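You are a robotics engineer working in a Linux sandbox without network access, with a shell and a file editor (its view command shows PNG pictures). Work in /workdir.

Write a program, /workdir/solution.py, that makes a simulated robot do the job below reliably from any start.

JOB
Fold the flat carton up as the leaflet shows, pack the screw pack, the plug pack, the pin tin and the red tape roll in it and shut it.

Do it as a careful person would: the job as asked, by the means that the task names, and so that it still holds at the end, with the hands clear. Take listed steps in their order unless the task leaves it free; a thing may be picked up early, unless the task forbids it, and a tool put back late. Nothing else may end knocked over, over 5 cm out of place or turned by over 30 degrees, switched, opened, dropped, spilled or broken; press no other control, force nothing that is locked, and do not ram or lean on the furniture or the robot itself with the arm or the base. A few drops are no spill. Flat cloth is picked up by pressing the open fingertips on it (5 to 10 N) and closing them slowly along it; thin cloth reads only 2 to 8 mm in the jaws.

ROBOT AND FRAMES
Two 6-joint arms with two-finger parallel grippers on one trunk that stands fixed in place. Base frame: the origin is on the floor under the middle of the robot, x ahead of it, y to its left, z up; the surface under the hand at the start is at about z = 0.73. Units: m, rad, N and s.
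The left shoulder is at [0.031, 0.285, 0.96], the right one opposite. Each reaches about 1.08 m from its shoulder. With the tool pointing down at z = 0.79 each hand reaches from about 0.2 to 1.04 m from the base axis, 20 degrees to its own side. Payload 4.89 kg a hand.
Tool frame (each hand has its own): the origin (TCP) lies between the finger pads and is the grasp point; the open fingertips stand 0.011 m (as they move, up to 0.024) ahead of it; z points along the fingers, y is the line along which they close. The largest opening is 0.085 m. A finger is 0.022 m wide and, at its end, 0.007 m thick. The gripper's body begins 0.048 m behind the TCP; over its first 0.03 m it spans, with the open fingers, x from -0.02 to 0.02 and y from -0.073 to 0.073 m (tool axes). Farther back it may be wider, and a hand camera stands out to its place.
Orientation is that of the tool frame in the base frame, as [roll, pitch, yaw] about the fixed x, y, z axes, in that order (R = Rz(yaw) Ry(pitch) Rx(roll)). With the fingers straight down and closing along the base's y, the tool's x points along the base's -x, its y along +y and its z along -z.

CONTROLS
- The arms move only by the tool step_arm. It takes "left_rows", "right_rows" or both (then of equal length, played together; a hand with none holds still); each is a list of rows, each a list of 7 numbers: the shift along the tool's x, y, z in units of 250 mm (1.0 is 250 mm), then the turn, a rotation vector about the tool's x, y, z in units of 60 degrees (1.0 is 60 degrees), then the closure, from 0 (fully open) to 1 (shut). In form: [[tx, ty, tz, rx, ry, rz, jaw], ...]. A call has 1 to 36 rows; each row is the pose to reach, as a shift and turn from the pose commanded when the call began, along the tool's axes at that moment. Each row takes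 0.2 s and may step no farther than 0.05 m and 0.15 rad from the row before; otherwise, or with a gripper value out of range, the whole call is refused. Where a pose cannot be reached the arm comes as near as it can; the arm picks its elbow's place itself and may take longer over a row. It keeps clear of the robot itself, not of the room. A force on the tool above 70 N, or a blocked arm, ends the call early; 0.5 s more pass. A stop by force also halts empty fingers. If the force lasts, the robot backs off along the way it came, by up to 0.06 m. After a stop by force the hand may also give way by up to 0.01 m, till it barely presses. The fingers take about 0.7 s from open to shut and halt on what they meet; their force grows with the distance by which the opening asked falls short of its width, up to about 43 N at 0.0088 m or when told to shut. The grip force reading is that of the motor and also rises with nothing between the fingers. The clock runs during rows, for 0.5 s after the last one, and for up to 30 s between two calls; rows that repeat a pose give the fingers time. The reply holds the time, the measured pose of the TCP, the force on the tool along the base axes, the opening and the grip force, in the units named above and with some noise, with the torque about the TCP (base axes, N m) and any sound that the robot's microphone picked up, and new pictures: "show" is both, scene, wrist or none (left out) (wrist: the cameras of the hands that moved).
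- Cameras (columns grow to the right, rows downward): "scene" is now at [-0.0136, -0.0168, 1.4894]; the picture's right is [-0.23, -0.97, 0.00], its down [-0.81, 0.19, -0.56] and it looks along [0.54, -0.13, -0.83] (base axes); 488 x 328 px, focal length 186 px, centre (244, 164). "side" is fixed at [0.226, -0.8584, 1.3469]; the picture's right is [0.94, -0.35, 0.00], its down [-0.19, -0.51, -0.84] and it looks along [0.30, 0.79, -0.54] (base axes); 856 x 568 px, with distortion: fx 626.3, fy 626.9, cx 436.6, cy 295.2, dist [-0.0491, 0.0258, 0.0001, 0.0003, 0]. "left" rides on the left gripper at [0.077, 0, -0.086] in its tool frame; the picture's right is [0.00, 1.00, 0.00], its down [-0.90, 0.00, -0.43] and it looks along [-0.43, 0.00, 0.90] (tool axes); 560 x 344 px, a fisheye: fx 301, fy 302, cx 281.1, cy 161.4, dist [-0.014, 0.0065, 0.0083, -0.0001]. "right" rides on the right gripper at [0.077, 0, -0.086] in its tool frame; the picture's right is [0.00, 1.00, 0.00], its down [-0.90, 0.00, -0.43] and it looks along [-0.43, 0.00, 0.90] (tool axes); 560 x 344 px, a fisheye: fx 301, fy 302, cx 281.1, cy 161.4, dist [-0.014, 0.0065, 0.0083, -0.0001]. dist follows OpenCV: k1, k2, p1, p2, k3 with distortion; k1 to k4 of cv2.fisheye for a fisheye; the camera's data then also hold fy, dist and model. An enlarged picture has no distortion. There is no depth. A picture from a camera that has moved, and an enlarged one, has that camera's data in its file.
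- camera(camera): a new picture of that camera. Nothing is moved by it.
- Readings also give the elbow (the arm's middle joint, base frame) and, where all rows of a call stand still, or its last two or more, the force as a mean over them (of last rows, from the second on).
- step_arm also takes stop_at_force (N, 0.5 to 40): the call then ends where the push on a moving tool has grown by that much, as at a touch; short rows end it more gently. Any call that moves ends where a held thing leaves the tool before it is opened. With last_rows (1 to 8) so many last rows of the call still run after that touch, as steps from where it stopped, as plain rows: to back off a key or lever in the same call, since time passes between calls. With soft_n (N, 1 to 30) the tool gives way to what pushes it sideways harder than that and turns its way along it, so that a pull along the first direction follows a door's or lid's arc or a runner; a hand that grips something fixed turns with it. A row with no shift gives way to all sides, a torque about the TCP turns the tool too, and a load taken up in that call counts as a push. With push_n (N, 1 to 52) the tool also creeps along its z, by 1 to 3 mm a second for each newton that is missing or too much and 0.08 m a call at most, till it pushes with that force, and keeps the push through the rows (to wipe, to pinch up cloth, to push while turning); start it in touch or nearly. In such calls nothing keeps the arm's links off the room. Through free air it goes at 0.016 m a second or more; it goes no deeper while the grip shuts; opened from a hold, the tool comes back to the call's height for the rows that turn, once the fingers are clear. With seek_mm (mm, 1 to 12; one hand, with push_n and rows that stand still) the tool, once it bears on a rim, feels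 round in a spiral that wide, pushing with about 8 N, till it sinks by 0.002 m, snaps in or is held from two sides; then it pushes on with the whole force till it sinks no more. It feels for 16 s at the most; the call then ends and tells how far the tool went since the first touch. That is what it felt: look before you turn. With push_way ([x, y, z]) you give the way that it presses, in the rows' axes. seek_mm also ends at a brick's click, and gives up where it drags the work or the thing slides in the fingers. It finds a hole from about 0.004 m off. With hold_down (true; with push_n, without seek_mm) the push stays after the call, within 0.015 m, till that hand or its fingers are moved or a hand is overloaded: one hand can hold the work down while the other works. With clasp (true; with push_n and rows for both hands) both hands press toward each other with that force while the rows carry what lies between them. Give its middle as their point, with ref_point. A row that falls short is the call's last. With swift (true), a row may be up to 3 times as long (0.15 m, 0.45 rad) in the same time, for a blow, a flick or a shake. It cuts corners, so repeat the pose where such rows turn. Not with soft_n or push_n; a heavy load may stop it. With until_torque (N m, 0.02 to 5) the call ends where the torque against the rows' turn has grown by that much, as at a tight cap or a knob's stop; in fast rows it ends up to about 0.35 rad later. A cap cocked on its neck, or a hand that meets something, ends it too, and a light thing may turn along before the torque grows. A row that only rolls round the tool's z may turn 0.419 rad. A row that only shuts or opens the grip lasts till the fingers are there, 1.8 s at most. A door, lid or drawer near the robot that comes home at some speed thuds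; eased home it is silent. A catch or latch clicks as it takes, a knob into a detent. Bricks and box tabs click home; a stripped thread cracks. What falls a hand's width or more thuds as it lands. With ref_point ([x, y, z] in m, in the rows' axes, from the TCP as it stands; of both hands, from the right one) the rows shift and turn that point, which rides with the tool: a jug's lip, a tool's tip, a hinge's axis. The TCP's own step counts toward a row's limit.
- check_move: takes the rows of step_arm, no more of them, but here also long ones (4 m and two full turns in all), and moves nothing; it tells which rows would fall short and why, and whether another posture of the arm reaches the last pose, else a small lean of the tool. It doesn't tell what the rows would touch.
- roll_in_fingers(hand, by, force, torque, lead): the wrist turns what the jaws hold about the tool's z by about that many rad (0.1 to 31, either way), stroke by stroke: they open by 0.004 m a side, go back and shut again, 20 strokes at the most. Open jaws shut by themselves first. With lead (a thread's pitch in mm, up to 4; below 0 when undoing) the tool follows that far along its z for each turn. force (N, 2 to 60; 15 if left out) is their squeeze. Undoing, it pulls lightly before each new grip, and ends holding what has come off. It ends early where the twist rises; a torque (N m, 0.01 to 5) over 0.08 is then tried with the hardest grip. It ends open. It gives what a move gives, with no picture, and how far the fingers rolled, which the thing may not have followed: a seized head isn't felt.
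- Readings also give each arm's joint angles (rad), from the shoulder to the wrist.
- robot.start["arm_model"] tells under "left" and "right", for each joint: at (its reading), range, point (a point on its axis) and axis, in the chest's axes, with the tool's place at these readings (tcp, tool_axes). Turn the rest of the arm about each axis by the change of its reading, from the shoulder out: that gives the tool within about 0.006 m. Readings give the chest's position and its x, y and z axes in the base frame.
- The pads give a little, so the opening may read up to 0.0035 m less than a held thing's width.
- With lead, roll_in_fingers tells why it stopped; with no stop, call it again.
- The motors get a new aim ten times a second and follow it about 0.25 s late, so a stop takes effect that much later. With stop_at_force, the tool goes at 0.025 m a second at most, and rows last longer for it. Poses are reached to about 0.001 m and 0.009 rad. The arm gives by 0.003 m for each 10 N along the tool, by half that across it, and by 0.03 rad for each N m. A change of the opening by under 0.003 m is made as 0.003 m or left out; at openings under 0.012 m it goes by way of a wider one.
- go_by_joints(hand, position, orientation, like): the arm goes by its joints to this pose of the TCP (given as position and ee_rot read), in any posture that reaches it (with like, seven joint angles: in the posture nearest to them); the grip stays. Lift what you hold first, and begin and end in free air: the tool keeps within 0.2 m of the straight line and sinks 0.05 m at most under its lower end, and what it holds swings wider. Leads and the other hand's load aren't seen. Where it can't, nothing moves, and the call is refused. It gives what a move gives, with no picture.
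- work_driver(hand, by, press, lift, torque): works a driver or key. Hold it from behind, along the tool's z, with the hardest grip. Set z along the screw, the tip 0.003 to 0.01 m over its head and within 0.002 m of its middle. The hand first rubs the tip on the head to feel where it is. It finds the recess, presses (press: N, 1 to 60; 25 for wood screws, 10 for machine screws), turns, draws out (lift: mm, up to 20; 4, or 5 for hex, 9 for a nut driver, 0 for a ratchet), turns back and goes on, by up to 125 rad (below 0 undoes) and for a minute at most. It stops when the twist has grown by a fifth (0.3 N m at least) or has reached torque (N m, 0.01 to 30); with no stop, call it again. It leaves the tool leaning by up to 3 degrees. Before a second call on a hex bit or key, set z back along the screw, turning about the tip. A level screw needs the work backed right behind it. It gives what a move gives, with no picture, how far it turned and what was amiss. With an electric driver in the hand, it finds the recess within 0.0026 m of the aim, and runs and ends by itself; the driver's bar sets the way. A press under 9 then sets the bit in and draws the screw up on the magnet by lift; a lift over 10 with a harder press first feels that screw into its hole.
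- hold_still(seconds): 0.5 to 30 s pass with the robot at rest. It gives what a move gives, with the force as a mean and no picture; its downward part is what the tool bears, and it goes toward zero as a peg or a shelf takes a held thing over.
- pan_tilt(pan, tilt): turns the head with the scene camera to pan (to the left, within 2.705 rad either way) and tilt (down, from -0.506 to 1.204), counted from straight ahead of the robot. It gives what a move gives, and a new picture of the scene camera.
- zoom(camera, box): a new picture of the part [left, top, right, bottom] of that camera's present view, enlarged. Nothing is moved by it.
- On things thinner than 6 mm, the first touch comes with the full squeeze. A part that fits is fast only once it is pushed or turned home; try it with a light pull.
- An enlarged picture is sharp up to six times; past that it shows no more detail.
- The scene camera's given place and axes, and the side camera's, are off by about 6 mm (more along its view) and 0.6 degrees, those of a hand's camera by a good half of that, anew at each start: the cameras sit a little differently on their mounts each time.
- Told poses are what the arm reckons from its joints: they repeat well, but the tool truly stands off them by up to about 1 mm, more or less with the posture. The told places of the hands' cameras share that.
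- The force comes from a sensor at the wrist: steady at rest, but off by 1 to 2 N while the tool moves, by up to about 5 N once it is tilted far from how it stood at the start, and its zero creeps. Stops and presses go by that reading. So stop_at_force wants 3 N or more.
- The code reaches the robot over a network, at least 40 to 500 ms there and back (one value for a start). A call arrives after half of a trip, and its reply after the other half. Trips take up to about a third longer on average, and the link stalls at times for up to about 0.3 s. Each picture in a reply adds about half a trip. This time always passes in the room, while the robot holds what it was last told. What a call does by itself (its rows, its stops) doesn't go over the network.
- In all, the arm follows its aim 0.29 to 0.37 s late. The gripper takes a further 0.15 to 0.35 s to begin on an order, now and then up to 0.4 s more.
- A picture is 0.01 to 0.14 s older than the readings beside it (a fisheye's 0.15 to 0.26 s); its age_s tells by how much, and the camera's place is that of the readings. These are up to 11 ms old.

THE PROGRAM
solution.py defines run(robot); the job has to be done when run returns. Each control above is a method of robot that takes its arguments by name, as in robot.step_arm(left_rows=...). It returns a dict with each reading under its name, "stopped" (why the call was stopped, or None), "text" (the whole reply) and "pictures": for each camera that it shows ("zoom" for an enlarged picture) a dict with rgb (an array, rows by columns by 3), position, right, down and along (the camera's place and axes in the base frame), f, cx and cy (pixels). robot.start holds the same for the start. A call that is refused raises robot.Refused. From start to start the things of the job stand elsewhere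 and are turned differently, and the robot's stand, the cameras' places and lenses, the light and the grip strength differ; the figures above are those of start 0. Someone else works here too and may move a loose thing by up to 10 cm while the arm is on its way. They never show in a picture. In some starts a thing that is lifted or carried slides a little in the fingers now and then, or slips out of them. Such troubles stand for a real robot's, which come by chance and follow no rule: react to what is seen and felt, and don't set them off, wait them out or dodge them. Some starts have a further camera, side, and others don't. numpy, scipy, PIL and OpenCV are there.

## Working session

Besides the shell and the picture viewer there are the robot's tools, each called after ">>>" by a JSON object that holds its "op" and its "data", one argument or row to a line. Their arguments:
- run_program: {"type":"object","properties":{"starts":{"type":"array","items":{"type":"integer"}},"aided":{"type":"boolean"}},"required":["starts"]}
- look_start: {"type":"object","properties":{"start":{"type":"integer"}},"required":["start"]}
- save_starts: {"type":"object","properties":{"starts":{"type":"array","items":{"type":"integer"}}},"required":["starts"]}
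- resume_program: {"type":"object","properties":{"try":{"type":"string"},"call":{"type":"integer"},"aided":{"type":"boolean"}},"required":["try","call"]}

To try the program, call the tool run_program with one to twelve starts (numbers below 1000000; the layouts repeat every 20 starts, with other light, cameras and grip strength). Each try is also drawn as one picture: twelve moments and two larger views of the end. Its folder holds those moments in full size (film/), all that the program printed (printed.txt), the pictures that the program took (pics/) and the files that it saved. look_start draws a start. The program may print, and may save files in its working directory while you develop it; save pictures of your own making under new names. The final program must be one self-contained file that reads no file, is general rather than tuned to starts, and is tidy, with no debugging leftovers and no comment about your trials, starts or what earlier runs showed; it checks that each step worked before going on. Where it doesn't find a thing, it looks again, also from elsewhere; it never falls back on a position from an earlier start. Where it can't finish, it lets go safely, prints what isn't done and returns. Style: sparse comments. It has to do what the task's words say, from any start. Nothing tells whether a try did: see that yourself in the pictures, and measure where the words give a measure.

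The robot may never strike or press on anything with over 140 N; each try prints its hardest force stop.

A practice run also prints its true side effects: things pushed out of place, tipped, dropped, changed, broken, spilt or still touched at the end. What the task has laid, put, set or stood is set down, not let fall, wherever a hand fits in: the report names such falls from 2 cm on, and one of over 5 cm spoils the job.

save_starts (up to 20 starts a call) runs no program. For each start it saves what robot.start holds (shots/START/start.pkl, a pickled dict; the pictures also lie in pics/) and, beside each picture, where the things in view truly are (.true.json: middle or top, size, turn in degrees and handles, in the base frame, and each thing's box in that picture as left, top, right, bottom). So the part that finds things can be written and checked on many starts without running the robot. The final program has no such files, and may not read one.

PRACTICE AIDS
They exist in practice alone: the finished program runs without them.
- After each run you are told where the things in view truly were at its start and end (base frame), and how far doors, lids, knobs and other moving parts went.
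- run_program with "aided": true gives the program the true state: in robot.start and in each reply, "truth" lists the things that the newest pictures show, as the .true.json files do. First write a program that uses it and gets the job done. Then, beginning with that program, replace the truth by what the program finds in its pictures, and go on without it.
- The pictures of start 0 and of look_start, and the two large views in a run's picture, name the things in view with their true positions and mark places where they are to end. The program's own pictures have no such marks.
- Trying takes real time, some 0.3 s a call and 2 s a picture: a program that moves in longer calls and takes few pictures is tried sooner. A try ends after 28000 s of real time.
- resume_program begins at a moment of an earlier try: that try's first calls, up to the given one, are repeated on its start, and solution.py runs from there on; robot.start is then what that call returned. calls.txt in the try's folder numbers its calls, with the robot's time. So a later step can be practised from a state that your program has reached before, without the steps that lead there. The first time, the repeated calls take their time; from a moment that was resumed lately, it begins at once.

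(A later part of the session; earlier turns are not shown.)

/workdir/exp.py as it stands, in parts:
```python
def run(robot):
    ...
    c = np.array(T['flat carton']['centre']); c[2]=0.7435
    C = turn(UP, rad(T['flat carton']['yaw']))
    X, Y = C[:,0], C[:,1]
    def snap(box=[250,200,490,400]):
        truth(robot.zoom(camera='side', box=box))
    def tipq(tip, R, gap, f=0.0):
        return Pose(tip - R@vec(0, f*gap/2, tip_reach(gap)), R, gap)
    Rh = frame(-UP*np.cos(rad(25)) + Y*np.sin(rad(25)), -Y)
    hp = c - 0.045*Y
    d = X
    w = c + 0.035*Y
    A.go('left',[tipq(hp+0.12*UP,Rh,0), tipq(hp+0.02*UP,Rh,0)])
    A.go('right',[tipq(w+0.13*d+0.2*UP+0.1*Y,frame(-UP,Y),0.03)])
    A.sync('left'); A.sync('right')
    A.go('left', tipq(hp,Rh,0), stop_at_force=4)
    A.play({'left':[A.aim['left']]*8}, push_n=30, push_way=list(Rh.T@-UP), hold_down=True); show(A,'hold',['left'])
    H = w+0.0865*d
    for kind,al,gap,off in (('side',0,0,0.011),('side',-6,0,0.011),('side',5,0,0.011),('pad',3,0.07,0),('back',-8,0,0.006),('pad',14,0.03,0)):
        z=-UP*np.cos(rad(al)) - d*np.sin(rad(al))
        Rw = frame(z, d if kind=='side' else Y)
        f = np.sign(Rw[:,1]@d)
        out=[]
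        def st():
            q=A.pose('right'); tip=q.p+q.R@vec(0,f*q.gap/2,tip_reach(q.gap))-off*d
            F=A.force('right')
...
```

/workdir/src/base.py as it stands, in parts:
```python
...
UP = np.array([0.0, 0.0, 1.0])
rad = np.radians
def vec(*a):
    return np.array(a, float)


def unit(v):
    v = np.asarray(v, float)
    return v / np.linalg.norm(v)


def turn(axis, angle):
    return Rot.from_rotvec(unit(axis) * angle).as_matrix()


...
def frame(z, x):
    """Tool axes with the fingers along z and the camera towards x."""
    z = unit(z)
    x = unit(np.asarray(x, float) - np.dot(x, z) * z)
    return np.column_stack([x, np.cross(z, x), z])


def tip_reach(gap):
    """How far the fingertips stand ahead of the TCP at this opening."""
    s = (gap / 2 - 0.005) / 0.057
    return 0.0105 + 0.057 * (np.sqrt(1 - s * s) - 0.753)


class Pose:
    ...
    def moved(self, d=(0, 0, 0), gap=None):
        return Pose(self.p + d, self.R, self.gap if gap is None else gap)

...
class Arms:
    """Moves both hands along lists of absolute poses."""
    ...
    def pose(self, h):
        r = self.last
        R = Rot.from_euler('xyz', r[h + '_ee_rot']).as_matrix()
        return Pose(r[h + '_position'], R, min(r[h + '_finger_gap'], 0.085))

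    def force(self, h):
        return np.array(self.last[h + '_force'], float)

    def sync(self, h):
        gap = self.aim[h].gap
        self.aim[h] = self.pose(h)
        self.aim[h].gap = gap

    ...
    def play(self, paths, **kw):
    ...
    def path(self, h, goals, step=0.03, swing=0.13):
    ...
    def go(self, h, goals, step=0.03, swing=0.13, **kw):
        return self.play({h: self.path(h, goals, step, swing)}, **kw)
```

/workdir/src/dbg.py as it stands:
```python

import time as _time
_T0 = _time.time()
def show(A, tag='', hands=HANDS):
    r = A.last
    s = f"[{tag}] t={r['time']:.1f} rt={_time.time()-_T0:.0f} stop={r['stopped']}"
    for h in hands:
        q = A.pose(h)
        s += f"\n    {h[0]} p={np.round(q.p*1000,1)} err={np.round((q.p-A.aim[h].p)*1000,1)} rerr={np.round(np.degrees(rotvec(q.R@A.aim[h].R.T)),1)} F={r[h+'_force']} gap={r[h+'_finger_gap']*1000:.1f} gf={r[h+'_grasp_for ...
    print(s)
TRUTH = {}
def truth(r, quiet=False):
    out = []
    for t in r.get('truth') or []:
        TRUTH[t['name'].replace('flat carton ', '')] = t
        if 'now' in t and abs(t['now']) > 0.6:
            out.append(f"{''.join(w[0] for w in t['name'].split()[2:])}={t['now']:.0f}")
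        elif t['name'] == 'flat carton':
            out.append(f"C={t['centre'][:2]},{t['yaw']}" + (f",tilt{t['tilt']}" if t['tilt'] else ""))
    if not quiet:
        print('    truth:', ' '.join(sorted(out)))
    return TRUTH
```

>>> {"op": "run_program", "data": {
  "starts": [0],
  "aided": true
}}

```text
start 0: the program ran to its end; ended at 174 s after 96 calls; force stops 0; side effects: flat box is still touched; picture: runs/009_start0/film.png
truly, at the start (base frame, m): flat carton middle [0.435, -0.019, 0.743], turned 179.0 degrees; screw pack middle [0.62, 0.257, 0.749], turned -106.0 degrees; flat carton inside top [0.435, -0.021, 0.745], turned 179.0 degrees; plug pack middle [0.53, 0.293, 0.752], turned -166.0 degrees; pin tin middle [0.56, -0.468, 0.751], turned -23.0 degrees; red tape roll middle [0.435, -0.402, 0.751], turned -80.0 degrees; flat carton inner wall middle [0.438, 0.142, 0.743], turned to 0.0 degrees (shut 90.0, open 0.0); flat carton left front ear middle [0.549, 0.084, 0.743], turned to -0.0 degrees (shut 90.0, open 0.0); flat carton wall top middle [0.438, 0.114, 0.743], turned to 0.0 degrees (shut 90.0, open 0.0); flat carton left lid wing middle [0.532, -0.227, 0.743], turned to 0.0 degrees (shut 90.0, open 0.0); flat carton front wall middle [0.437, 0.085, 0.743], turned to -0.0 degrees (shut 90.0, open 0.0); flat carton left side middle [0.547, -0.021, 0.743], turned to 0.0 degrees (shut 90.0, open 0.0); flat carton lid flap middle [0.429, -0.317, 0.743], turned to 0.0 degrees (shut 90.0, open 0.0); flat carton leaflet middle [0.75, -0.027, 0.863], turned -88.0 degrees; flat carton right front ear middle [0.326, 0.088, 0.743], turned to -0.0 degrees (shut 90.0, open 0.0); flat carton left back ear middle [0.544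, -0.125, 0.743], turned to 0.0 degrees (shut 90.0, open 0.0)
truly, at the end (base frame, m): flat carton middle [0.442, -0.019, 0.743], turned -179.0 degrees; screw pack middle [0.622, 0.257, 0.749], turned -104.0 degrees; flat carton inside top [0.442, -0.021, 0.745], turned -179.0 degrees; plug pack middle [0.53, 0.293, 0.752], turned -166.0 degrees; pin tin middle [0.56, -0.468, 0.751], turned -23.0 degrees; red tape roll middle [0.436, -0.402, 0.751], turned -80.0 degrees; flat carton front wall middle [0.44, 0.085, 0.744], turned to 0.1 degrees (shut 90.0, open 0.0); flat carton right side middle [0.33, -0.021, 0.743], turned to 0.0 degrees (shut 90.0, open 0.0); flat carton wall top middle [0.44, 0.113, 0.744], turned to -0.0 degrees (shut 90.0, open 0.0); flat carton right back ear middle [0.332, -0.125, 0.743], turned to 0.0 degrees (shut 90.0, open 0.0); flat carton inner wall middle [0.439, 0.141, 0.744], turned to -0.0 degrees (shut 90.0, open 0.0); flat carton right front ear middle [0.329, 0.084, 0.743], turned to 0.0 degrees (shut 90.0, open 0.0); flat carton left front ear middle [0.552, 0.088, 0.744], turned to 0.0 degrees (shut 90.0, open 0.0); flat carton left side middle [0.553, -0.017, 0.743], turned to 0.0 degrees (shut 90.0, open 0.0); flat carton board middle [0.444, -0.091, 0.736], turned -91.0 degrees; flat carton back wall middle [0.444, -0.123, 0.743], turned to 0.0 degrees (shut 90.0, open 0.0)
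truly, parts that move: flat carton inner wall turns from 90 (shut) to 0 (open) degrees: 0 at the start, 0 to 0 on the way, -0 at the end; flat carton left front ear turns from 90 (shut) to 0 (open) degrees: -0 at the start, -0 to -0 on the way, 0 at the end; flat carton wall top turns from 90 (shut) to 0 (open) degrees: 0 at the start, 0 to 0 on the way, -0 at the end; flat carton left lid wing turns from 90 (shut) to 0 (open) degrees: 0 at the start, 0 to 0 on the way, 0 at the end; flat carton front wall turns from 90 (shut) to 0 (open) degrees: -0 at the start, -0 to 0.1 on the way, 0.1 at the end; flat carton left side turns from 90 (shut) to 0 (open) degrees: 0 at the start, 0 to 0 on the way, 0 at the end; flat carton lid flap turns from 90 (shut) to 0 (open) degrees: 0 at the start, 0 to 0 on the way, 0 at the end; flat carton right front ear turns from 90 (shut) to 0 (open) degrees: -0 at the start, -0 to -0 on the way, 0 at the end
    truth: C=[0.435, -0.019],179.0
[hold] t=12.1 rt=10 stop=None
    l p=[435.8  36.5 771.3] err=[ 0.   0.1 -0.6] rerr=[-0.4  0.1 -0. ] F=[-7.4, 0.5, 29.7] gap=0.0 gf=33.0
side 0 (139.4 -2.3|0.6 0.4) (138.1 -1.9|0.2 0.1) (136.7 -2.2|-0.0 -0.2) (136.2 -2.0|2.2 -0.3) (136.2 -2.0|6.9 1.2) (136.0 -1.9|8.9 1.8) (135.4 -1.9|11.6 2.5) LIFT (135.3 -0.7|10.1 -0.3) (135.1 2.4|10.3 -1.2) (134.8 5.2|9.6 -1.7)
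side -6 (141.1 -1.0|-0.5 0.5) (139.3 -0.5|-0.2 0.5) (137.5 -1.0|0.2 0.3) (136.4 -0.6|0.5 0.4) (135.4 -0.2|2.2 0.4) (135.3 -0.2|5.2 0.6) (135.0 -0.6|10.3 1.9) (134.7 -0.5|11.5 2.5) LIFT (134.7 1.1|10.9 -0.7) (134.3 4.3|10.8 -0.3) (134.0 6.5|9.6 -1.2)
side 5 (142.6 -2.2|0.4 -0.1) (140.8 -1.9|0.6 -0.4) (139.5 -1.8|0.1 -0.3) (137.7 -2.0|0.8 -0.2) (136.3 -1.7|0.3 -0.1) (134.5 -1.7|0.1 -0.1) (134.1 -1.5|3.4 0.4) (134.1 -1.5|8.4 1.3) (133.9 -1.5|10.8 2.0) (133.6 -1.6|14.4 3.0) LIFT (133.1 -0.7|12.3 -0.5) (133.2 2.6|11.6 -0.2) (132.7 4.8|11.0 -0.9)
pad 3 (142.9 -1.3|-0.1 0.7) (141.3 -0.7|0.4 -0.2) (139.9 -0.5|0.2 -0.1) (138.5 -1.1|0.4 0.1) (136.9 -0.9|0.4 -0.7) (135.0 -1.2|0.5 -0.1) (134.1 -1.0|0.7 0.2) (133.6 -1.1|2.9 -0.3) (133.2 -1.1|4.8 0.6) (132.9 -1.6|10.1 1.4) LIFT (133.0 1.5|8.0 -0.6) (132.8 4.0|8.0 -1.0) (132.6 5.9|7.5 -1.7)
back -8 (143.5 -1.7|-0.3 0.3) (141.2 -1.4|-0.3 0.1) (139.4 -1.2|-0.2 0.4) (138.4 -1.7|0.2 0.0) (137.1 -1.3|0.4 -0.1) (135.0 -1.5|0.0 0.3) (134.4 -1.4|-0.1 0.3) (133.4 -1.3|4.0 0.6) (132.8 -1.5|7.1 1.1) (132.4 -1.2|10.5 2.3) LIFT (132.7 -0.2|8.7 -0.2) (132.2 2.3|8.0 -0.8) (131.7 5.5|7.5 -1.3)
pad 14 (143.3 -0.7|0.7 1.3) (141.2 -0.5|0.3 -0.4) (140.3 -0.2|0.4 -0.7) (138.2 -0.6|1.0 -0.2) (136.9 -0.1|0.6 -0.5) (135.3 -0.6|1.3 1.2) (133.8 -0.3|0.9 -0.5) (132.5 -0.4|2.3 -1.1) (132.1 -0.4|5.4 -1.0) (131.7 -0.6|8.3 -0.4) LIFT (132.0 0.8|8.6 -1.0) (131.2 3.4|8.1 -1.7) (130.7 6.9|7.7 -2.1)
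    truth: C=[0.442, -0.019],-179.0
```

```bash
cd /workdir; python3 - <<'EOF'
s=open('exp.py').read()
i=s.index("    H = w+0.0865*d")
s=s[:i].replace('w = c + 0.035*Y','w = c + 0.0*Y').replace('frame(-UP,Y),0.03','frame(-UP,d),0.0')+'''    al,gap,off = 0,0.0,0.011
    Rw = frame(-UP, d); f=0
    H = w+0.0865*d
    def st(tag):
        q=A.pose('right'); tip=q.p+q.R@vec(0,f*q.gap/2,tip_reach(q.gap))-off*d
        e=unit(tip-H); F=A.force('right'); th=np.arctan2(e@UP,e@d); t=-d*np.sin(th)+UP*np.cos(th)
        print(tag,'th %.0f r %.1f Fr %.1f Ft %.1f'%(np.degrees(th),np.linalg.norm(tip-H)*1000,F@e,-F@t),'L',round((A.pose('left').p-c)@X*1000,1),A.last['stopped'] or '')
    A.go('right', tipq(w+(0.139+off)*d+0.012*UP,Rw,gap,f)); A.sync('right')
    A.go('right', tipq(w+(0.139+off)*d-0.004*UP,Rw,gap,f), step=0.001, stop_at_force=3); st('mat')
    A.go('right', [A.aim['right'].moved(0.0004*UP),A.aim['right'].moved(0.0004*UP-0.007*d)], step=0.0005); st('in')
    for i in range(4):
        if A.force('right')@d>10: break
        A.go('right', [A.aim['right'].moved(-(11-A.force('right')@d)/3000*d)], step=0.0005); st('in')
    a=A.aim['right']; t0=a.p+a.R@vec(0,f*a.gap/2,tip_reach(a.gap))-off*d-H
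    ax=np.cross(d,UP)
    for th in (10,20,30,40,50):
        A.go('right', [tipq(H+turn(ax,rad(th))@t0+off*d,Rw,gap,f)], step=0.002); st('lift')
    snap()
    a=A.aim['right']
    A.go('right', a.moved(0.025*d), step=0.002); st('off'); snap()
    for th in (70,90,105,120,135):
        e=d*np.cos(rad(th))+UP*np.sin(rad(th)); n=-d*np.sin(rad(th))+UP*np.cos(rad(th))
        tip=H+0.04*e-0.0015*n if th>=90 else H+0.05*e-0.0015*n-0.02*UP
        z=UP*(tip-H)[2] if th>=90 else 0.012*UP
        A.go('right', tipq(H+z+(0.055+off)*d,Rw,gap,f))
        A.go('right', [tipq(tip+off*d,Rw,gap,f)]*3, step=0.005); st('push%d'%th); snap()
        A.go('right', tipq(H+UP*(tip-H)[2]+(0.055+off)*d,Rw,gap,f), step=0.005); snap()
    robot.hold_still(seconds=20); snap()
'''
open('exp.py','w').write(s)
EOF
cat src/base.py src/dbg.py exp.py > solution.py
```

```text
(no output)
```

>>> {"op": "run_program", "data": {
  "starts": [0],
  "aided": true
}}

```text
start 0: the program ran to its end; ended at 99 s after 42 calls; force stops 0; side effects: flat box is still touched; picture: runs/010_start0/film.png
truly, at the start (base frame, m): flat carton middle [0.435, -0.019, 0.743], turned 179.0 degrees; screw pack middle [0.62, 0.257, 0.749], turned -106.0 degrees; flat carton inside top [0.435, -0.021, 0.745], turned 179.0 degrees; plug pack middle [0.53, 0.293, 0.752], turned -166.0 degrees; pin tin middle [0.56, -0.468, 0.751], turned -23.0 degrees; red tape roll middle [0.435, -0.402, 0.751], turned -80.0 degrees; flat carton inner wall middle [0.438, 0.142, 0.743], turned to 0.0 degrees (shut 90.0, open 0.0); flat carton left front ear middle [0.549, 0.084, 0.743], turned to -0.0 degrees (shut 90.0, open 0.0); flat carton wall top middle [0.438, 0.114, 0.743], turned to 0.0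 degrees (shut 90.0, open 0.0); flat carton left lid wing middle [0.532, -0.227, 0.743], turned to 0.0 degrees (shut 90.0, open 0.0); flat carton front wall middle [0.437, 0.085, 0.743], turned to -0.0 degrees (shut 90.0, open 0.0); flat carton left side middle [0.547, -0.021, 0.743], turned to 0.0 degrees (shut 90.0, open 0.0); flat carton lid flap middle [0.429, -0.317, 0.743], turned to 0.0 degrees (shut 90.0, open 0.0); flat carton leaflet middle [0.75, -0.027, 0.863], turned -88.0 degrees; flat carton right front ear middle [0.326, 0.088, 0.743], turned to -0.0 degrees (shut 90.0, open 0.0); flat carton left back ear middle [0.544, -0.125, 0.743], turned to 0.0 degrees (shut 90.0, open 0.0)
truly, at the end (base frame, m): flat carton middle [0.438, -0.019, 0.743], turned 179.0 degrees; screw pack middle [0.621, 0.257, 0.749], turned -105.0 degrees; flat carton inside top [0.438, -0.021, 0.745], turned 179.0 degrees; plug pack middle [0.53, 0.293, 0.752], turned -166.0 degrees; pin tin middle [0.56, -0.468, 0.751], turned -23.0 degrees; red tape roll middle [0.435, -0.402, 0.751], turned -80.0 degrees; flat carton front wall middle [0.44, 0.085, 0.743], turned to 0.1 degrees (shut 90.0, open 0.0); flat carton right side middle [0.326, -0.017, 0.744], turned to 1.7 degrees (shut 90.0, open 0.0); flat carton wall top middle [0.44, 0.113, 0.744], turned to -0.0 degrees (shut 90.0, open 0.0); flat carton inner wall middle [0.441, 0.141, 0.744], turned to -0.0 degrees (shut 90.0, open 0.0); flat carton right front ear middle [0.328, 0.088, 0.744], turned to 0.0 degrees (shut 90.0, open 0.0); flat carton right back ear middle [0.324, -0.121, 0.744], turned to 0.0 degrees (shut 90.0, open 0.0); flat carton left front ear middle [0.551, 0.084, 0.743], turned to 0.0 degrees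 (shut 90.0, open 0.0); flat carton left side middle [0.549, -0.021, 0.743], turned to 0.0 degrees (shut 90.0, open 0.0); flat carton board middle [0.444, -0.091, 0.736], turned -91.0 degrees; flat carton back wall middle [0.436, -0.124, 0.743], turned to 0.0 degrees (shut 90.0, open 0.0)
truly, parts that move: flat carton inner wall turns from 90 (shut) to 0 (open) degrees: 0 at the start, 0 to 0 on the way, -0 at the end; flat carton left front ear turns from 90 (shut) to 0 (open) degrees: -0 at the start, -0 to -0 on the way, 0 at the end; flat carton wall top turns from 90 (shut) to 0 (open) degrees: 0 at the start, 0 to 0 on the way, -0 at the end; flat carton left lid wing turns from 90 (shut) to 0 (open) degrees: 0 at the start, 0 to 0 on the way, 0 at the end; flat carton front wall turns from 90 (shut) to 0 (open) degrees: -0 at the start, -0 to 0.1 on the way, 0.1 at the end; flat carton left side turns from 90 (shut) to 0 (open) degrees: 0 at the start, 0 to 0 on the way, 0 at the end; flat carton lid flap turns from 90 (shut) to 0 (open) degrees: 0 at the start, 0 to 0 on the way, 0 at the end; flat carton right front ear turns from 90 (shut) to 0 (open) degrees: -0 at the start, -0 to -0 on the way, 0 at the end
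    truth: C=[0.435, -0.019],179.0
[hold] t=12.4 rt=9 stop=None
    l p=[435.5  36.7 771.3] err=[ 0.1  0.2 -0.7] rerr=[-0.4  0.1 -0. ] F=[-7.9, -0.1, 30.1] gap=0.0 gf=33.0
mat th -2 r 52.6 Fr 0.5 Ft -0.3 L 0.3 stopped in row 17 (right hand): the force on the tool changed by as much as was asked; the commanded pose now lies on the row's line, as far along as the tool got
in th -2 r 49.2 Fr 11.4 Ft -4.9 L 0.1 
lift th 6 r 48.2 Fr 7.2 Ft 2.6 L -0.7 
lift th 15 r 47.8 Fr 7.4 Ft 4.5 L -0.8 
lift th 27 r 45.2 Fr 0.0 Ft 0.4 L -1.0 
lift th 37 r 45.1 Fr 0.1 Ft 0.6 L -1.0 
lift th 48 r 45.1 Fr 0.0 Ft 0.6 L -1.0 
    truth: C=[0.437, -0.019],179.0 rs=2
off th 31 r 65.0 Fr 0.1 Ft -0.3 L -1.1 
    truth: C=[0.437, -0.019],179.0 rs=2
push70 th 54 r 31.7 Fr 0.2 Ft 0.7 L -1.2 
    truth: C=[0.437, -0.019],179.0 rs=2
    truth: C=[0.437, -0.019],179.0 rs=2
push90 th 88 r 39.5 Fr 0.0 Ft 0.5 L -1.0 
    truth: C=[0.437, -0.019],179.0 rs=2
    truth: C=[0.437, -0.019],179.0 rs=2
push105 th 103 r 40.0 Fr -0.1 Ft 0.4 L -1.1 
    truth: C=[0.437, -0.019],179.0 rs=2
    truth: C=[0.437, -0.019],179.0 rs=2
push120 th 118 r 39.8 Fr -0.5 Ft 0.4 L -1.2 
    truth: C=[0.437, -0.019],179.0 rs=2
    truth: C=[0.438, -0.019],179.0 rs=2
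push135 th 133 r 40.2 Fr 0.1 Ft 0.2 L -1.3 
    truth: C=[0.438, -0.019],179.0 rs=2
    truth: C=[0.438, -0.019],179.0 rs=2
    truth: C=[0.438, -0.019],179.0 rs=2
```

```bash
cd /workdir; python3 - <<'EOF'
s=open('exp.py').read()
i=s.index("    for i in range(4):\n        if A.force")
j=s.index("    snap()\n    a=A.aim['right']\n")
s=s[:i]+'''    a=A.aim['right']
    arc=lambda t: 0.05*(d*np.cos(rad(t))+UP*np.sin(rad(t)))
    A.play({'right':[a]*2+[a.moved(arc(t)-arc(0)) for t in (2,5,10,15,20,25,30,35,40,45,50)]}, push_n=15, push_way=list(Rw.T@-unit(arc(20)))); st('lift')
    A.sync('right')
'''+s[j:]
s=s.replace("    robot.hold_still(seconds=20); snap()","    robot.hold_still(seconds=10); snap()")
open('exp.py','w').write(s)
EOF
cat src/base.py src/dbg.py exp.py > solution.py
```

```text
(no output)
```

>>> {"op": "run_program", "data": {
  "starts": [0],
  "aided": true
}}

```text
start 0: the program ran to its end; ended at 84 s after 38 calls; force stops 0; side effects: flat box is still touched; picture: runs/011_start0/film.png
truly, at the start (base frame, m): flat carton middle [0.435, -0.019, 0.743], turned 179.0 degrees; screw pack middle [0.62, 0.257, 0.749], turned -106.0 degrees; flat carton inside top [0.435, -0.021, 0.745], turned 179.0 degrees; plug pack middle [0.53, 0.293, 0.752], turned -166.0 degrees; pin tin middle [0.56, -0.468, 0.751], turned -23.0 degrees; red tape roll middle [0.435, -0.402, 0.751], turned -80.0 degrees; flat carton inner wall middle [0.438, 0.142, 0.743], turned to 0.0 degrees (shut 90.0, open 0.0); flat carton left front ear middle [0.549, 0.084, 0.743], turned to -0.0 degrees (shut 90.0, open 0.0); flat carton wall top middle [0.438, 0.114, 0.743], turned to 0.0 degrees (shut 90.0, open 0.0); flat carton left lid wing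 middle [0.532, -0.227, 0.743], turned to 0.0 degrees (shut 90.0, open 0.0); flat carton front wall middle [0.437, 0.085, 0.743], turned to -0.0 degrees (shut 90.0, open 0.0); flat carton left side middle [0.547, -0.021, 0.743], turned to 0.0 degrees (shut 90.0, open 0.0); flat carton lid flap middle [0.429, -0.317, 0.743], turned to 0.0 degrees (shut 90.0, open 0.0); flat carton leaflet middle [0.75, -0.027, 0.863], turned -88.0 degrees; flat carton right front ear middle [0.326, 0.088, 0.743], turned to -0.0 degrees (shut 90.0, open 0.0); flat carton left back ear middle [0.544, -0.125, 0.743], turned to 0.0 degrees (shut 90.0, open 0.0)
truly, at the end (base frame, m): flat carton middle [0.442, -0.019, 0.743], turned -179.0 degrees; screw pack middle [0.62, 0.257, 0.749], turned -105.0 degrees; flat carton inside top [0.442, -0.021, 0.745], turned -179.0 degrees; plug pack middle [0.529, 0.293, 0.752], turned -166.0 degrees; pin tin middle [0.56, -0.469, 0.751], turned -22.0 degrees; red tape roll middle [0.435, -0.402, 0.751], turned -80.0 degrees; flat carton front wall middle [0.44, 0.085, 0.744], turned to 0.1 degrees (shut 90.0, open 0.0); flat carton right side middle [0.332, -0.022, 0.752], turned to 21.0 degrees (shut 90.0, open 0.0); flat carton wall top middle [0.439, 0.113, 0.744], turned to -0.0 degrees (shut 90.0, open 0.0); flat carton inner wall middle [0.439, 0.141, 0.744], turned to -0.0 degrees (shut 90.0, open 0.0); flat carton right front ear middle [0.33, 0.083, 0.752], turned to 0.0 degrees (shut 90.0, open 0.0); flat carton left front ear middle [0.551, 0.088, 0.744], turned to 0.0 degrees (shut 90.0, open 0.0); flat carton right back ear middle [0.334, -0.125, 0.752], turned to 0.0 degrees (shut 90.0, open 0.0); flat carton left side middle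 [0.554, -0.017, 0.744], turned to 0.1 degrees (shut 90.0, open 0.0); flat carton board middle [0.443, -0.091, 0.736], turned -91.0 degrees; flat carton back wall middle [0.444, -0.124, 0.744], turned to 0.1 degrees (shut 90.0, open 0.0)
truly, parts that move: flat carton inner wall turns from 90 (shut) to 0 (open) degrees: 0 at the start, 0 to 0 on the way, -0 at the end; flat carton left front ear turns from 90 (shut) to 0 (open) degrees: -0 at the start, -0 to -0 on the way, 0 at the end; flat carton wall top turns from 90 (shut) to 0 (open) degrees: 0 at the start, 0 to 0 on the way, -0 at the end; flat carton left lid wing turns from 90 (shut) to 0 (open) degrees: 0 at the start, 0 to 0 on the way, 0 at the end; flat carton front wall turns from 90 (shut) to 0 (open) degrees: -0 at the start, -0 to 0.1 on the way, 0.1 at the end; flat carton left side turns from 90 (shut) to 0 (open) degrees: 0 at the start, 0 to 0.1 on the way, 0.1 at the end; flat carton lid flap turns from 90 (shut) to 0 (open) degrees: 0 at the start, 0 to 0 on the way, 0 at the end; flat carton right front ear turns from 90 (shut) to 0 (open) degrees: -0 at the start, -0 to 0.1 on the way, 0 at the end
    truth: C=[0.435, -0.019],179.0
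[hold] t=12.4 rt=10 stop=None
    l p=[436.   36.7 771.2] err=[ 0.1  0.5 -0.6] rerr=[-0.3 -0.2  0. ] F=[-4.8, -0.8, 29.1] gap=0.0 gf=33.4
mat th -2 r 52.4 Fr 0.0 Ft -0.0 L -0.3 stopped in row 17 (right hand): the force on the tool changed by as much as was asked; the commanded pose now lies on the row's line, as far along as the tool got
in th -2 r 49.1 Fr 10.6 Ft -4.9 L -0.5 
lift th 51 r 46.1 Fr 6.8 Ft 4.6 L -3.2 
    truth: C=[0.44, -0.019],180.0 rs=18
off th 35 r 61.5 Fr -0.0 Ft 0.2 L -3.1 
    truth: C=[0.44, -0.019],180.0 rs=18
push70 th 55 r 43.4 Fr 44.4 Ft 9.8 L -5.9 
    truth: C=[0.444, -0.019],-179.0 rs=46
    truth: C=[0.444, -0.019],-179.0 rs=21
push90 th 92 r 40.0 Fr 0.2 Ft 0.8 L -5.7 
    truth: C=[0.444, -0.019],-179.0 rs=21
    truth: C=[0.443, -0.019],-179.0 rs=21
push105 th 107 r 41.1 Fr 0.5 Ft -0.2 L -5.3 
    truth: C=[0.443, -0.019],-179.0 rs=21
    truth: C=[0.443, -0.019],-179.0 rs=21
push120 th 122 r 41.5 Fr -0.3 Ft 0.1 L -4.8 
    truth: C=[0.443, -0.019],-179.0 rs=21
    truth: C=[0.443, -0.019],-179.0 rs=21
push135 th 135 r 42.2 Fr -0.4 Ft 0.1 L -4.2 
    truth: C=[0.442, -0.019],-179.0 rs=21
    truth: C=[0.442, -0.019],-179.0 rs=21
    truth: C=[0.442, -0.019],-179.0 rs=21
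```

```bash
cd /workdir; python3 - <<'EOF'
s=open('exp.py').read()
i=s.index("    A.play({'right':[a]*2")
s=s[:i].replace('push_n=30','push_n=38').replace("hp = c - 0.045*Y","hp = c - 0.035*Y-0.02*X").replace("w = c + 0.0*Y","w = c + 0.02*Y")+'''    A.play({'right':[a]*2+[a.moved(arc(t)-arc(0)) for t in (2,6,12,20,28,36,44,52,60,68,75)]}, push_n=16, push_way=list(Rw.T@-unit(arc(35)))); st('lift')
    A.sync('right')
    a=A.aim['right']
    A.go('right', [a.moved(0.008*UP),a.moved(0.008*UP+0.045*d)], step=0.008); st('off'); snap()
    c = np.array(TRUTH['flat carton']['centre']); c[2]=0.7435
    H = c+0.02*Y+0.0865*d
    th0=TRUTH['right side']['now']
    al=rad(22)
    R2=frame(-UP*np.cos(al)-d*np.sin(al), d)
    def corner(p): return Pose(p-R2@vec(-0.011,0,0.0245),R2,0)
    def at(th,r=0.04,o=0.0015):
        e=d*np.cos(rad(th))+UP*np.sin(rad(th)); n=-d*np.sin(rad(th))+UP*np.cos(rad(th))
        return H+r*e-o*n
    def st2(tag,th):
        F=A.force('right'); e=d*np.cos(rad(th))+UP*np.sin(rad(th)); n=-d*np.sin(rad(th))+UP*np.cos(rad(th))
        print(tag,th,'Fr %.1f Ft %.1f'%(F@e,-F@n),'L',round((A.pose('left').p-c)@X*1000,1),A.last['stopped'] or '')
    A.go('right',[corner(at(th0,0.065,0.0)),corner(at(th0-20,0.05))], step=0.01)
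    prev=th0-20
    for th in (70,90,105,120,135,150,165):
        A.go('right', [corner(at(t,0.045 if t<70 else 0.04)) for t in np.linspace(prev,th,10)], step=0.005); st2('push',th); snap()
        prev=th-60
        A.go('right', [corner(at(t,0.045)) for t in np.linspace(th,prev,10)], step=0.01); snap()
    robot.hold_still(seconds=20); snap()
'''
open('exp.py','w').write(s)
EOF
cat src/base.py src/dbg.py exp.py > solution.py
```

```text
(no output)
```

>>> {"op": "run_program", "data": {
  "starts": [0],
  "aided": true
}}

```text
start 0: the program ran to its end; ended at 104 s after 41 calls; force stops 3, the hardest at 70 N; side effects: flat box is still touched; picture: runs/012_start0/film.png
truly, at the start (base frame, m): flat carton middle [0.435, -0.019, 0.743], turned 179.0 degrees; screw pack middle [0.62, 0.257, 0.749], turned -106.0 degrees; flat carton inside top [0.435, -0.021, 0.745], turned 179.0 degrees; plug pack middle [0.53, 0.293, 0.752], turned -166.0 degrees; pin tin middle [0.56, -0.468, 0.751], turned -23.0 degrees; red tape roll middle [0.435, -0.402, 0.751], turned -80.0 degrees; flat carton inner wall middle [0.438, 0.142, 0.743], turned to 0.0 degrees (shut 90.0, open 0.0); flat carton left front ear middle [0.549, 0.084, 0.743], turned to -0.0 degrees (shut 90.0, open 0.0); flat carton wall top middle [0.438, 0.114, 0.743], turned to 0.0 degrees (shut 90.0, open 0.0); flat carton left lid wing middle [0.532, -0.227, 0.743], turned to 0.0 degrees (shut 90.0, open 0.0); flat carton front wall middle [0.437, 0.085, 0.743], turned to -0.0 degrees (shut 90.0, open 0.0); flat carton left side middle [0.547, -0.021, 0.743], turned to 0.0 degrees (shut 90.0, open 0.0); flat carton lid flap middle [0.429, -0.317, 0.743], turned to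 0.0 degrees (shut 90.0, open 0.0); flat carton leaflet middle [0.75, -0.027, 0.863], turned -88.0 degrees; flat carton right front ear middle [0.326, 0.088, 0.743], turned to -0.0 degrees (shut 90.0, open 0.0); flat carton left back ear middle [0.544, -0.125, 0.743], turned to 0.0 degrees (shut 90.0, open 0.0)
truly, at the end (base frame, m): flat carton middle [0.457, -0.019, 0.743], turned 180.0 degrees; screw pack middle [0.64, 0.254, 0.748], turned -100.0 degrees; flat carton inside top [0.457, -0.021, 0.745], turned 180.0 degrees; plug pack middle [0.549, 0.292, 0.752], turned -167.0 degrees; pin tin middle [0.567, -0.471, 0.751], turned -23.0 degrees; red tape roll middle [0.444, -0.402, 0.751], turned -81.0 degrees; flat carton right side middle [0.345, -0.018, 0.743], turned to 0.0 degrees (shut 90.0, open 0.0); flat carton front wall middle [0.458, 0.085, 0.744], turned to 0.1 degrees (shut 90.0, open 0.0); flat carton wall top middle [0.458, 0.114, 0.744], turned to -0.0 degrees (shut 90.0, open 0.0); flat carton right back ear middle [0.345, -0.122, 0.744], turned to 0.0 degrees (shut 90.0, open 0.0); flat carton inner wall middle [0.458, 0.141, 0.744], turned to -0.0 degrees (shut 90.0, open 0.0); flat carton left side middle [0.569, -0.02, 0.744], turned to 0.1 degrees (shut 90.0, open 0.0); flat carton board middle [0.457, -0.091, 0.736], turned -92.0 degrees; flat carton left front ear middle [0.569, 0.085, 0.744], turned to 0.1 degrees (shut 90.0, open 0.0); flat carton right front ear middle [0.346, 0.087, 0.744], turned to 0.0 degrees (shut 90.0, open 0.0); flat carton back wall middle [0.456, -0.123, 0.743], turned to 0.0 degrees (shut 90.0, open 0.0)
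truly, parts that move: flat carton inner wall turns from 90 (shut) to 0 (open) degrees: 0 at the start, 0 to 0 on the way, -0 at the end; flat carton left front ear turns from 90 (shut) to 0 (open) degrees: -0 at the start, -0 to 0.1 on the way, 0.1 at the end; flat carton wall top turns from 90 (shut) to 0 (open) degrees: 0 at the start, 0 to 0 on the way, -0 at the end; flat carton left lid wing turns from 90 (shut) to 0 (open) degrees: 0 at the start, 0 to 0 on the way, 0 at the end; flat carton front wall turns from 90 (shut) to 0 (open) degrees: -0 at the start, -0 to 0.1 on the way, 0.1 at the end; flat carton left side turns from 90 (shut) to 0 (open) degrees: 0 at the start, 0 to 0.2 on the way, 0.1 at the end; flat carton lid flap turns from 90 (shut) to 0 (open) degrees: 0 at the start, 0 to 0 on the way, 0 at the end; flat carton right front ear turns from 90 (shut) to 0 (open) degrees: -0 at the start, -0 to -0 on the way, 0 at the end
    truth: C=[0.435, -0.019],179.0
[hold] t=12.2 rt=9 stop=None
    l p=[456.1  26.1 771.2] err=[-0.1  0.3 -0.8] rerr=[-0.4 -0.3  0. ] F=[-6.9, 0.6, 38.4] gap=0.0 gf=33.0
mat th -2 r 52.8 Fr 0.2 Ft -0.3 L -20.6 stopped in row 17 (right hand): the force on the tool changed by as much as was asked; the commanded pose now lies on the row's line, as far along as the tool got
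in th -2 r 49.2 Fr 10.9 Ft -1.9 L -20.9 
lift th 14 r 43.4 Fr 0.0 Ft -0.2 L -23.8 stopped in row 8 (left hand): the force on the tool passed its limit at 70 N (the readings are from after the stop); the commanded pose is now the measured one
off th 12 r 89.8 Fr -0.3 Ft -0.1 L -23.8 
    truth: C=[0.442, -0.019],-180.0
push 70 Fr 0.7 Ft 0.6 L -16.9 stopped in row 8 (right hand): the force on the tool passed its limit at 70 N (the readings are from after the stop); the commanded pose is now the measured one
    truth: C=[0.457, -0.019],180.0
    truth: C=[0.457, -0.019],180.0
push 90 Fr -0.5 Ft 0.7 L -16.9 
    truth: C=[0.457, -0.019],180.0
    truth: C=[0.457, -0.019],180.0
push 105 Fr -0.6 Ft 0.7 L -16.9 
    truth: C=[0.457, -0.019],180.0
    truth: C=[0.457, -0.019],180.0
push 120 Fr -1.1 Ft 0.3 L -16.9 
    truth: C=[0.457, -0.019],180.0
    truth: C=[0.457, -0.019],180.0
push 135 Fr -1.1 Ft 0.2 L -16.9 
    truth: C=[0.457, -0.019],180.0
    truth: C=[0.457, -0.019],180.0
push 150 Fr -0.7 Ft 0.4 L -16.8 
    truth: C=[0.457, -0.019],180.0
    truth: C=[0.457, -0.019],180.0
push 165 Fr -0.6 Ft -0.2 L -16.9 
    truth: C=[0.457, -0.019],180.0
    truth: C=[0.457, -0.019],180.0
    truth: C=[0.457, -0.019],180.0
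```

```bash
cd /workdir
cat > exp.py <<'EOF'
def run(robot):
    A = Arms(robot)
    T = truth(robot.start)
    c = np.array(T['flat carton']['centre']); c[2]=0.7435
    C = turn(UP, rad(T['flat carton']['yaw']))
    X, Y = C[:,0], C[:,1]
    def snap(box=[250,200,490,400]):
        truth(robot.zoom(camera='side', box=box))
    def tipq(tip, R, gap=0, x=0.0):
        return Pose(tip - R@vec(x, 0, tip_reach(gap)), R, gap)
    Rh = frame(-UP*np.cos(rad(25)) + Y*np.sin(rad(25)), -Y)
    hp = c - 0.035*Y - 0.02*X
    d = X
    w = c + 0.02*Y
    Rw = frame(-UP, d)
    cor = lambda p: tipq(p,Rw,0,-0.011)
    A.play({'left':A.path('left',[tipq(hp+0.12*UP,Rh), tipq(hp+0.02*UP,Rh)]),'right':A.path('right',[cor(w+0.14*d+0.2*UP+0.1*Y),cor(w+0.14*d+0.01*UP)])})
    A.sync('left'); A.sync('right')
    A.go('left', tipq(hp,Rh), stop_at_force=4)
    A.go('left', A.aim['left'].moved(-0.011*UP+0.003*d), step=0.003); show(A,'hold',['left'])
    L0=A.pose('left').p
    H = w+0.0865*d
    def st(tag):
        q=A.pose('right'); tip=q.p+q.R@vec(-0.011,0,tip_reach(0))
        e=unit(tip-H); F=A.force('right'); th=np.arctan2(e@UP,e@d); t=-d*np.sin(th)+UP*np.cos(th)
        print(tag,'th %.0f r %.1f Fr %.1f Ft %.1f'%(np.degrees(th),np.linalg.norm(tip-H)*1000,F@e,-F@t),'L',round((A.pose('left').p-L0)@X*1000,1),A.force('left'),(A.last['stopped'] or '')[:50])
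    A.go('right', cor(w+0.14*d-0.004*UP), step=0.001, stop_at_force=3); st('mat')
    A.go('right', [A.aim['right'].moved(0.0004*UP),A.aim['right'].moved(0.0004*UP-0.007*d)], step=0.0005); st('in')
    for i in range(4):
        if A.force('right')@d>9: break
        A.go('right', [A.aim['right'].moved(-(11-A.force('right')@d)/3500*d)], step=0.0005); st('in')
    a=A.aim['right']
    arc=lambda t,r=0.05: r*(d*np.cos(rad(t))+UP*np.sin(rad(t)))
    A.play({'right':[a.moved(arc(t,0.05-min(t,8)*0.0003)-arc(0)) for t in (2,5,9,14,20,26,32,38,44,50)]}); st('lift')
    snap()
    if A.last['stopped']: return
    a=A.aim['right']
    A.go('right', [a.moved(0.006*unit(arc(50))),a.moved(0.006*UP+0.03*d)], step=0.008); st('off'); snap()
    c = np.array(TRUTH['flat carton']['centre']); c[2]=0.7435
    H = c+0.02*Y+0.0865*d
    th0=TRUTH['right side']['now']
    if th0<10: return
    drop=min(0.013,0.05*np.sin(rad(th0)))
    def at(th):
        if th<=90: return cor(H+arc(th)+0.0015*np.sin(rad(th))*d-drop*UP)
        return cor(H+arc(th,0.05-drop)-0.0015*unit(arc(th+90)))
    A.go('right',[at(th0).moved(0.006*d+0.02*UP),at(th0).moved(0.006*d),at(th0)], step=0.01)
    prev=th0
    for th in (70,90,105,120,135,150,165):
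        A.go('right', [at(t) for t in np.linspace(prev,th,10)], step=0.005); st('push%d'%th); snap()
        if A.last['stopped']: return
        prev=max(th0,th-70)
        A.go('right', [at(t) for t in np.linspace(th,prev,10)], step=0.01); snap()
    robot.hold_still(seconds=20); snap()
EOF
cat src/base.py src/dbg.py exp.py > solution.py
```

```text
(no output)
```

>>> {"op": "run_program", "data": {
  "starts": [0],
  "aided": true
}}

```text
start 0: the program ran to its end; ended at 29 s after 13 calls; force stops 0; side effects: flat box is still touched; picture: runs/013_start0/film.png
truly, at the start (base frame, m): flat carton middle [0.435, -0.019, 0.743], turned 179.0 degrees; screw pack middle [0.62, 0.257, 0.749], turned -106.0 degrees; flat carton inside top [0.435, -0.021, 0.745], turned 179.0 degrees; plug pack middle [0.53, 0.293, 0.752], turned -166.0 degrees; pin tin middle [0.56, -0.468, 0.751], turned -23.0 degrees; red tape roll middle [0.435, -0.402, 0.751], turned -80.0 degrees; flat carton inner wall middle [0.438, 0.142, 0.743], turned to 0.0 degrees (shut 90.0, open 0.0); flat carton left front ear middle [0.549, 0.084, 0.743], turned to -0.0 degrees (shut 90.0, open 0.0); flat carton wall top middle [0.438, 0.114, 0.743], turned to 0.0 degrees (shut 90.0, open 0.0); flat carton left lid wing middle [0.532, -0.227, 0.743], turned to 0.0 degrees (shut 90.0, open 0.0); flat carton front wall middle [0.437, 0.085, 0.743], turned to -0.0 degrees (shut 90.0, open 0.0); flat carton left side middle [0.547, -0.021, 0.743], turned to 0.0 degrees (shut 90.0, open 0.0); flat carton lid flap middle [0.429, -0.317, 0.743], turned to 0.0 degrees (shut 90.0, open 0.0); flat carton leaflet middle [0.75, -0.027, 0.863], turned -88.0 degrees; flat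 carton right front ear middle [0.326, 0.088, 0.743], turned to -0.0 degrees (shut 90.0, open 0.0); flat carton left back ear middle [0.544, -0.125, 0.743], turned to 0.0 degrees (shut 90.0, open 0.0)
truly, at the end (base frame, m): flat carton middle [0.45, -0.019, 0.743], turned 180.0 degrees; screw pack middle [0.62, 0.257, 0.749], turned -106.0 degrees; flat carton inside top [0.45, -0.021, 0.745], turned 180.0 degrees; plug pack middle [0.53, 0.293, 0.752], turned -166.0 degrees; pin tin middle [0.56, -0.468, 0.751], turned -23.0 degrees; red tape roll middle [0.435, -0.402, 0.751], turned -80.0 degrees; flat carton front wall middle [0.451, 0.085, 0.744], turned to 0.0 degrees (shut 90.0, open 0.0); flat carton right side middle [0.339, -0.019, 0.744], turned to 0.8 degrees (shut 90.0, open 0.0); flat carton wall top middle [0.451, 0.114, 0.744], turned to -0.0 degrees (shut 90.0, open 0.0); flat carton right back ear middle [0.338, -0.122, 0.744], turned to 0.0 degrees (shut 90.0, open 0.0); flat carton inner wall middle [0.451, 0.141, 0.744], turned to -0.0 degrees (shut 90.0, open 0.0); flat carton left side middle [0.562, -0.02, 0.744], turned to 0.0 degrees (shut 90.0, open 0.0); flat carton board middle [0.444, -0.091, 0.736], turned -91.0 degrees; flat carton left front ear middle [0.562, 0.085, 0.744], turned to 0.0 degrees (shut 90.0, open 0.0); flat carton right front ear middle [0.339, 0.086, 0.744], turned to 0.0 degrees (shut 90.0, open 0.0); flat carton back wall middle [0.45, -0.123, 0.743], turned to -0.0 degrees (shut 90.0, open 0.0)
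truly, parts that move: flat carton inner wall turns from 90 (shut) to 0 (open) degrees: 0 at the start, 0 to 0 on the way, -0 at the end; flat carton left front ear turns from 90 (shut) to 0 (open) degrees: -0 at the start, -0 to -0 on the way, 0 at the end; flat carton wall top turns from 90 (shut) to 0 (open) degrees: 0 at the start, 0 to 0 on the way, -0 at the end; flat carton left lid wing turns from 90 (shut) to 0 (open) degrees: 0 at the start, 0 to 0 on the way, 0 at the end; flat carton front wall turns from 90 (shut) to 0 (open) degrees: -0 at the start, -0 to -0 on the way, 0 at the end; flat carton left side turns from 90 (shut) to 0 (open) degrees: 0 at the start, 0 to 0 on the way, 0 at the end; flat carton lid flap turns from 90 (shut) to 0 (open) degrees: 0 at the start, 0 to 0 on the way, 0 at the end; flat carton right front ear turns from 90 (shut) to 0 (open) degrees: -0 at the start, -0 to -0 on the way, 0 at the end
    truth: C=[0.435, -0.019],179.0
[hold] t=9.0 rt=7 stop=None
    l p=[456.   26.2 771.4] err=[ 2.4  0.  10.3] rerr=[-0.3 -0.7  0.1] F=[4.0, 0.5, 26.2] gap=0.0 gf=33.3
mat th -2 r 53.2 Fr 1.1 Ft -1.4 L 0.3 [ 0.9 -1.3  2. ] stopped in row 14 (right hand): the force on the t
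in th -3 r 46.8 Fr 1.8 Ft 0.0 L -0.1 [ 1.5 -0.9  1.2] 
in th -2 r 44.3 Fr 1.8 Ft -0.5 L 0.2 [ 0.7 -0.8  1.5] 
in th -2 r 41.3 Fr 1.3 Ft -0.2 L 0.2 [ 0.5 -0.9  1.3] 
in th -2 r 39.3 Fr 2.8 Ft -0.2 L 0.0 [ 1.6 -1.1  1.3] 
in th -3 r 36.6 Fr 1.4 Ft -0.8 L 0.2 [ 0.7 -0.7  1.3] 
lift th 65 r 37.9 Fr -0.1 Ft 0.6 L 0.1 [ 0.7 -0.8  1.5] 
    truth: C=[0.45, -0.019],180.0 rs=1
off th 41 r 62.5 Fr 0.2 Ft 0.4 L 0.1 [ 1.  -1.1  1. ] 
    truth: C=[0.45, -0.019],180.0 rs=1
```

```bash
cd /workdir; python3 - <<'EOF'
s=open('exp.py').read()
a="    A.go('left', A.aim['left'].moved(-0.011*UP+0.003*d), step=0.003); show(A,'hold',['left'])\n"
s=s.replace(a,'')
b="stop_at_force=3); st('mat')\n"
s=s.replace(b,b+"    A.sync('left')\n"+a.replace('0.011*UP+0.003','0.013*UP+0.002'))
open('exp.py','w').write(s)
EOF
cat src/base.py src/dbg.py exp.py > solution.py
```

```text
(no output)
```

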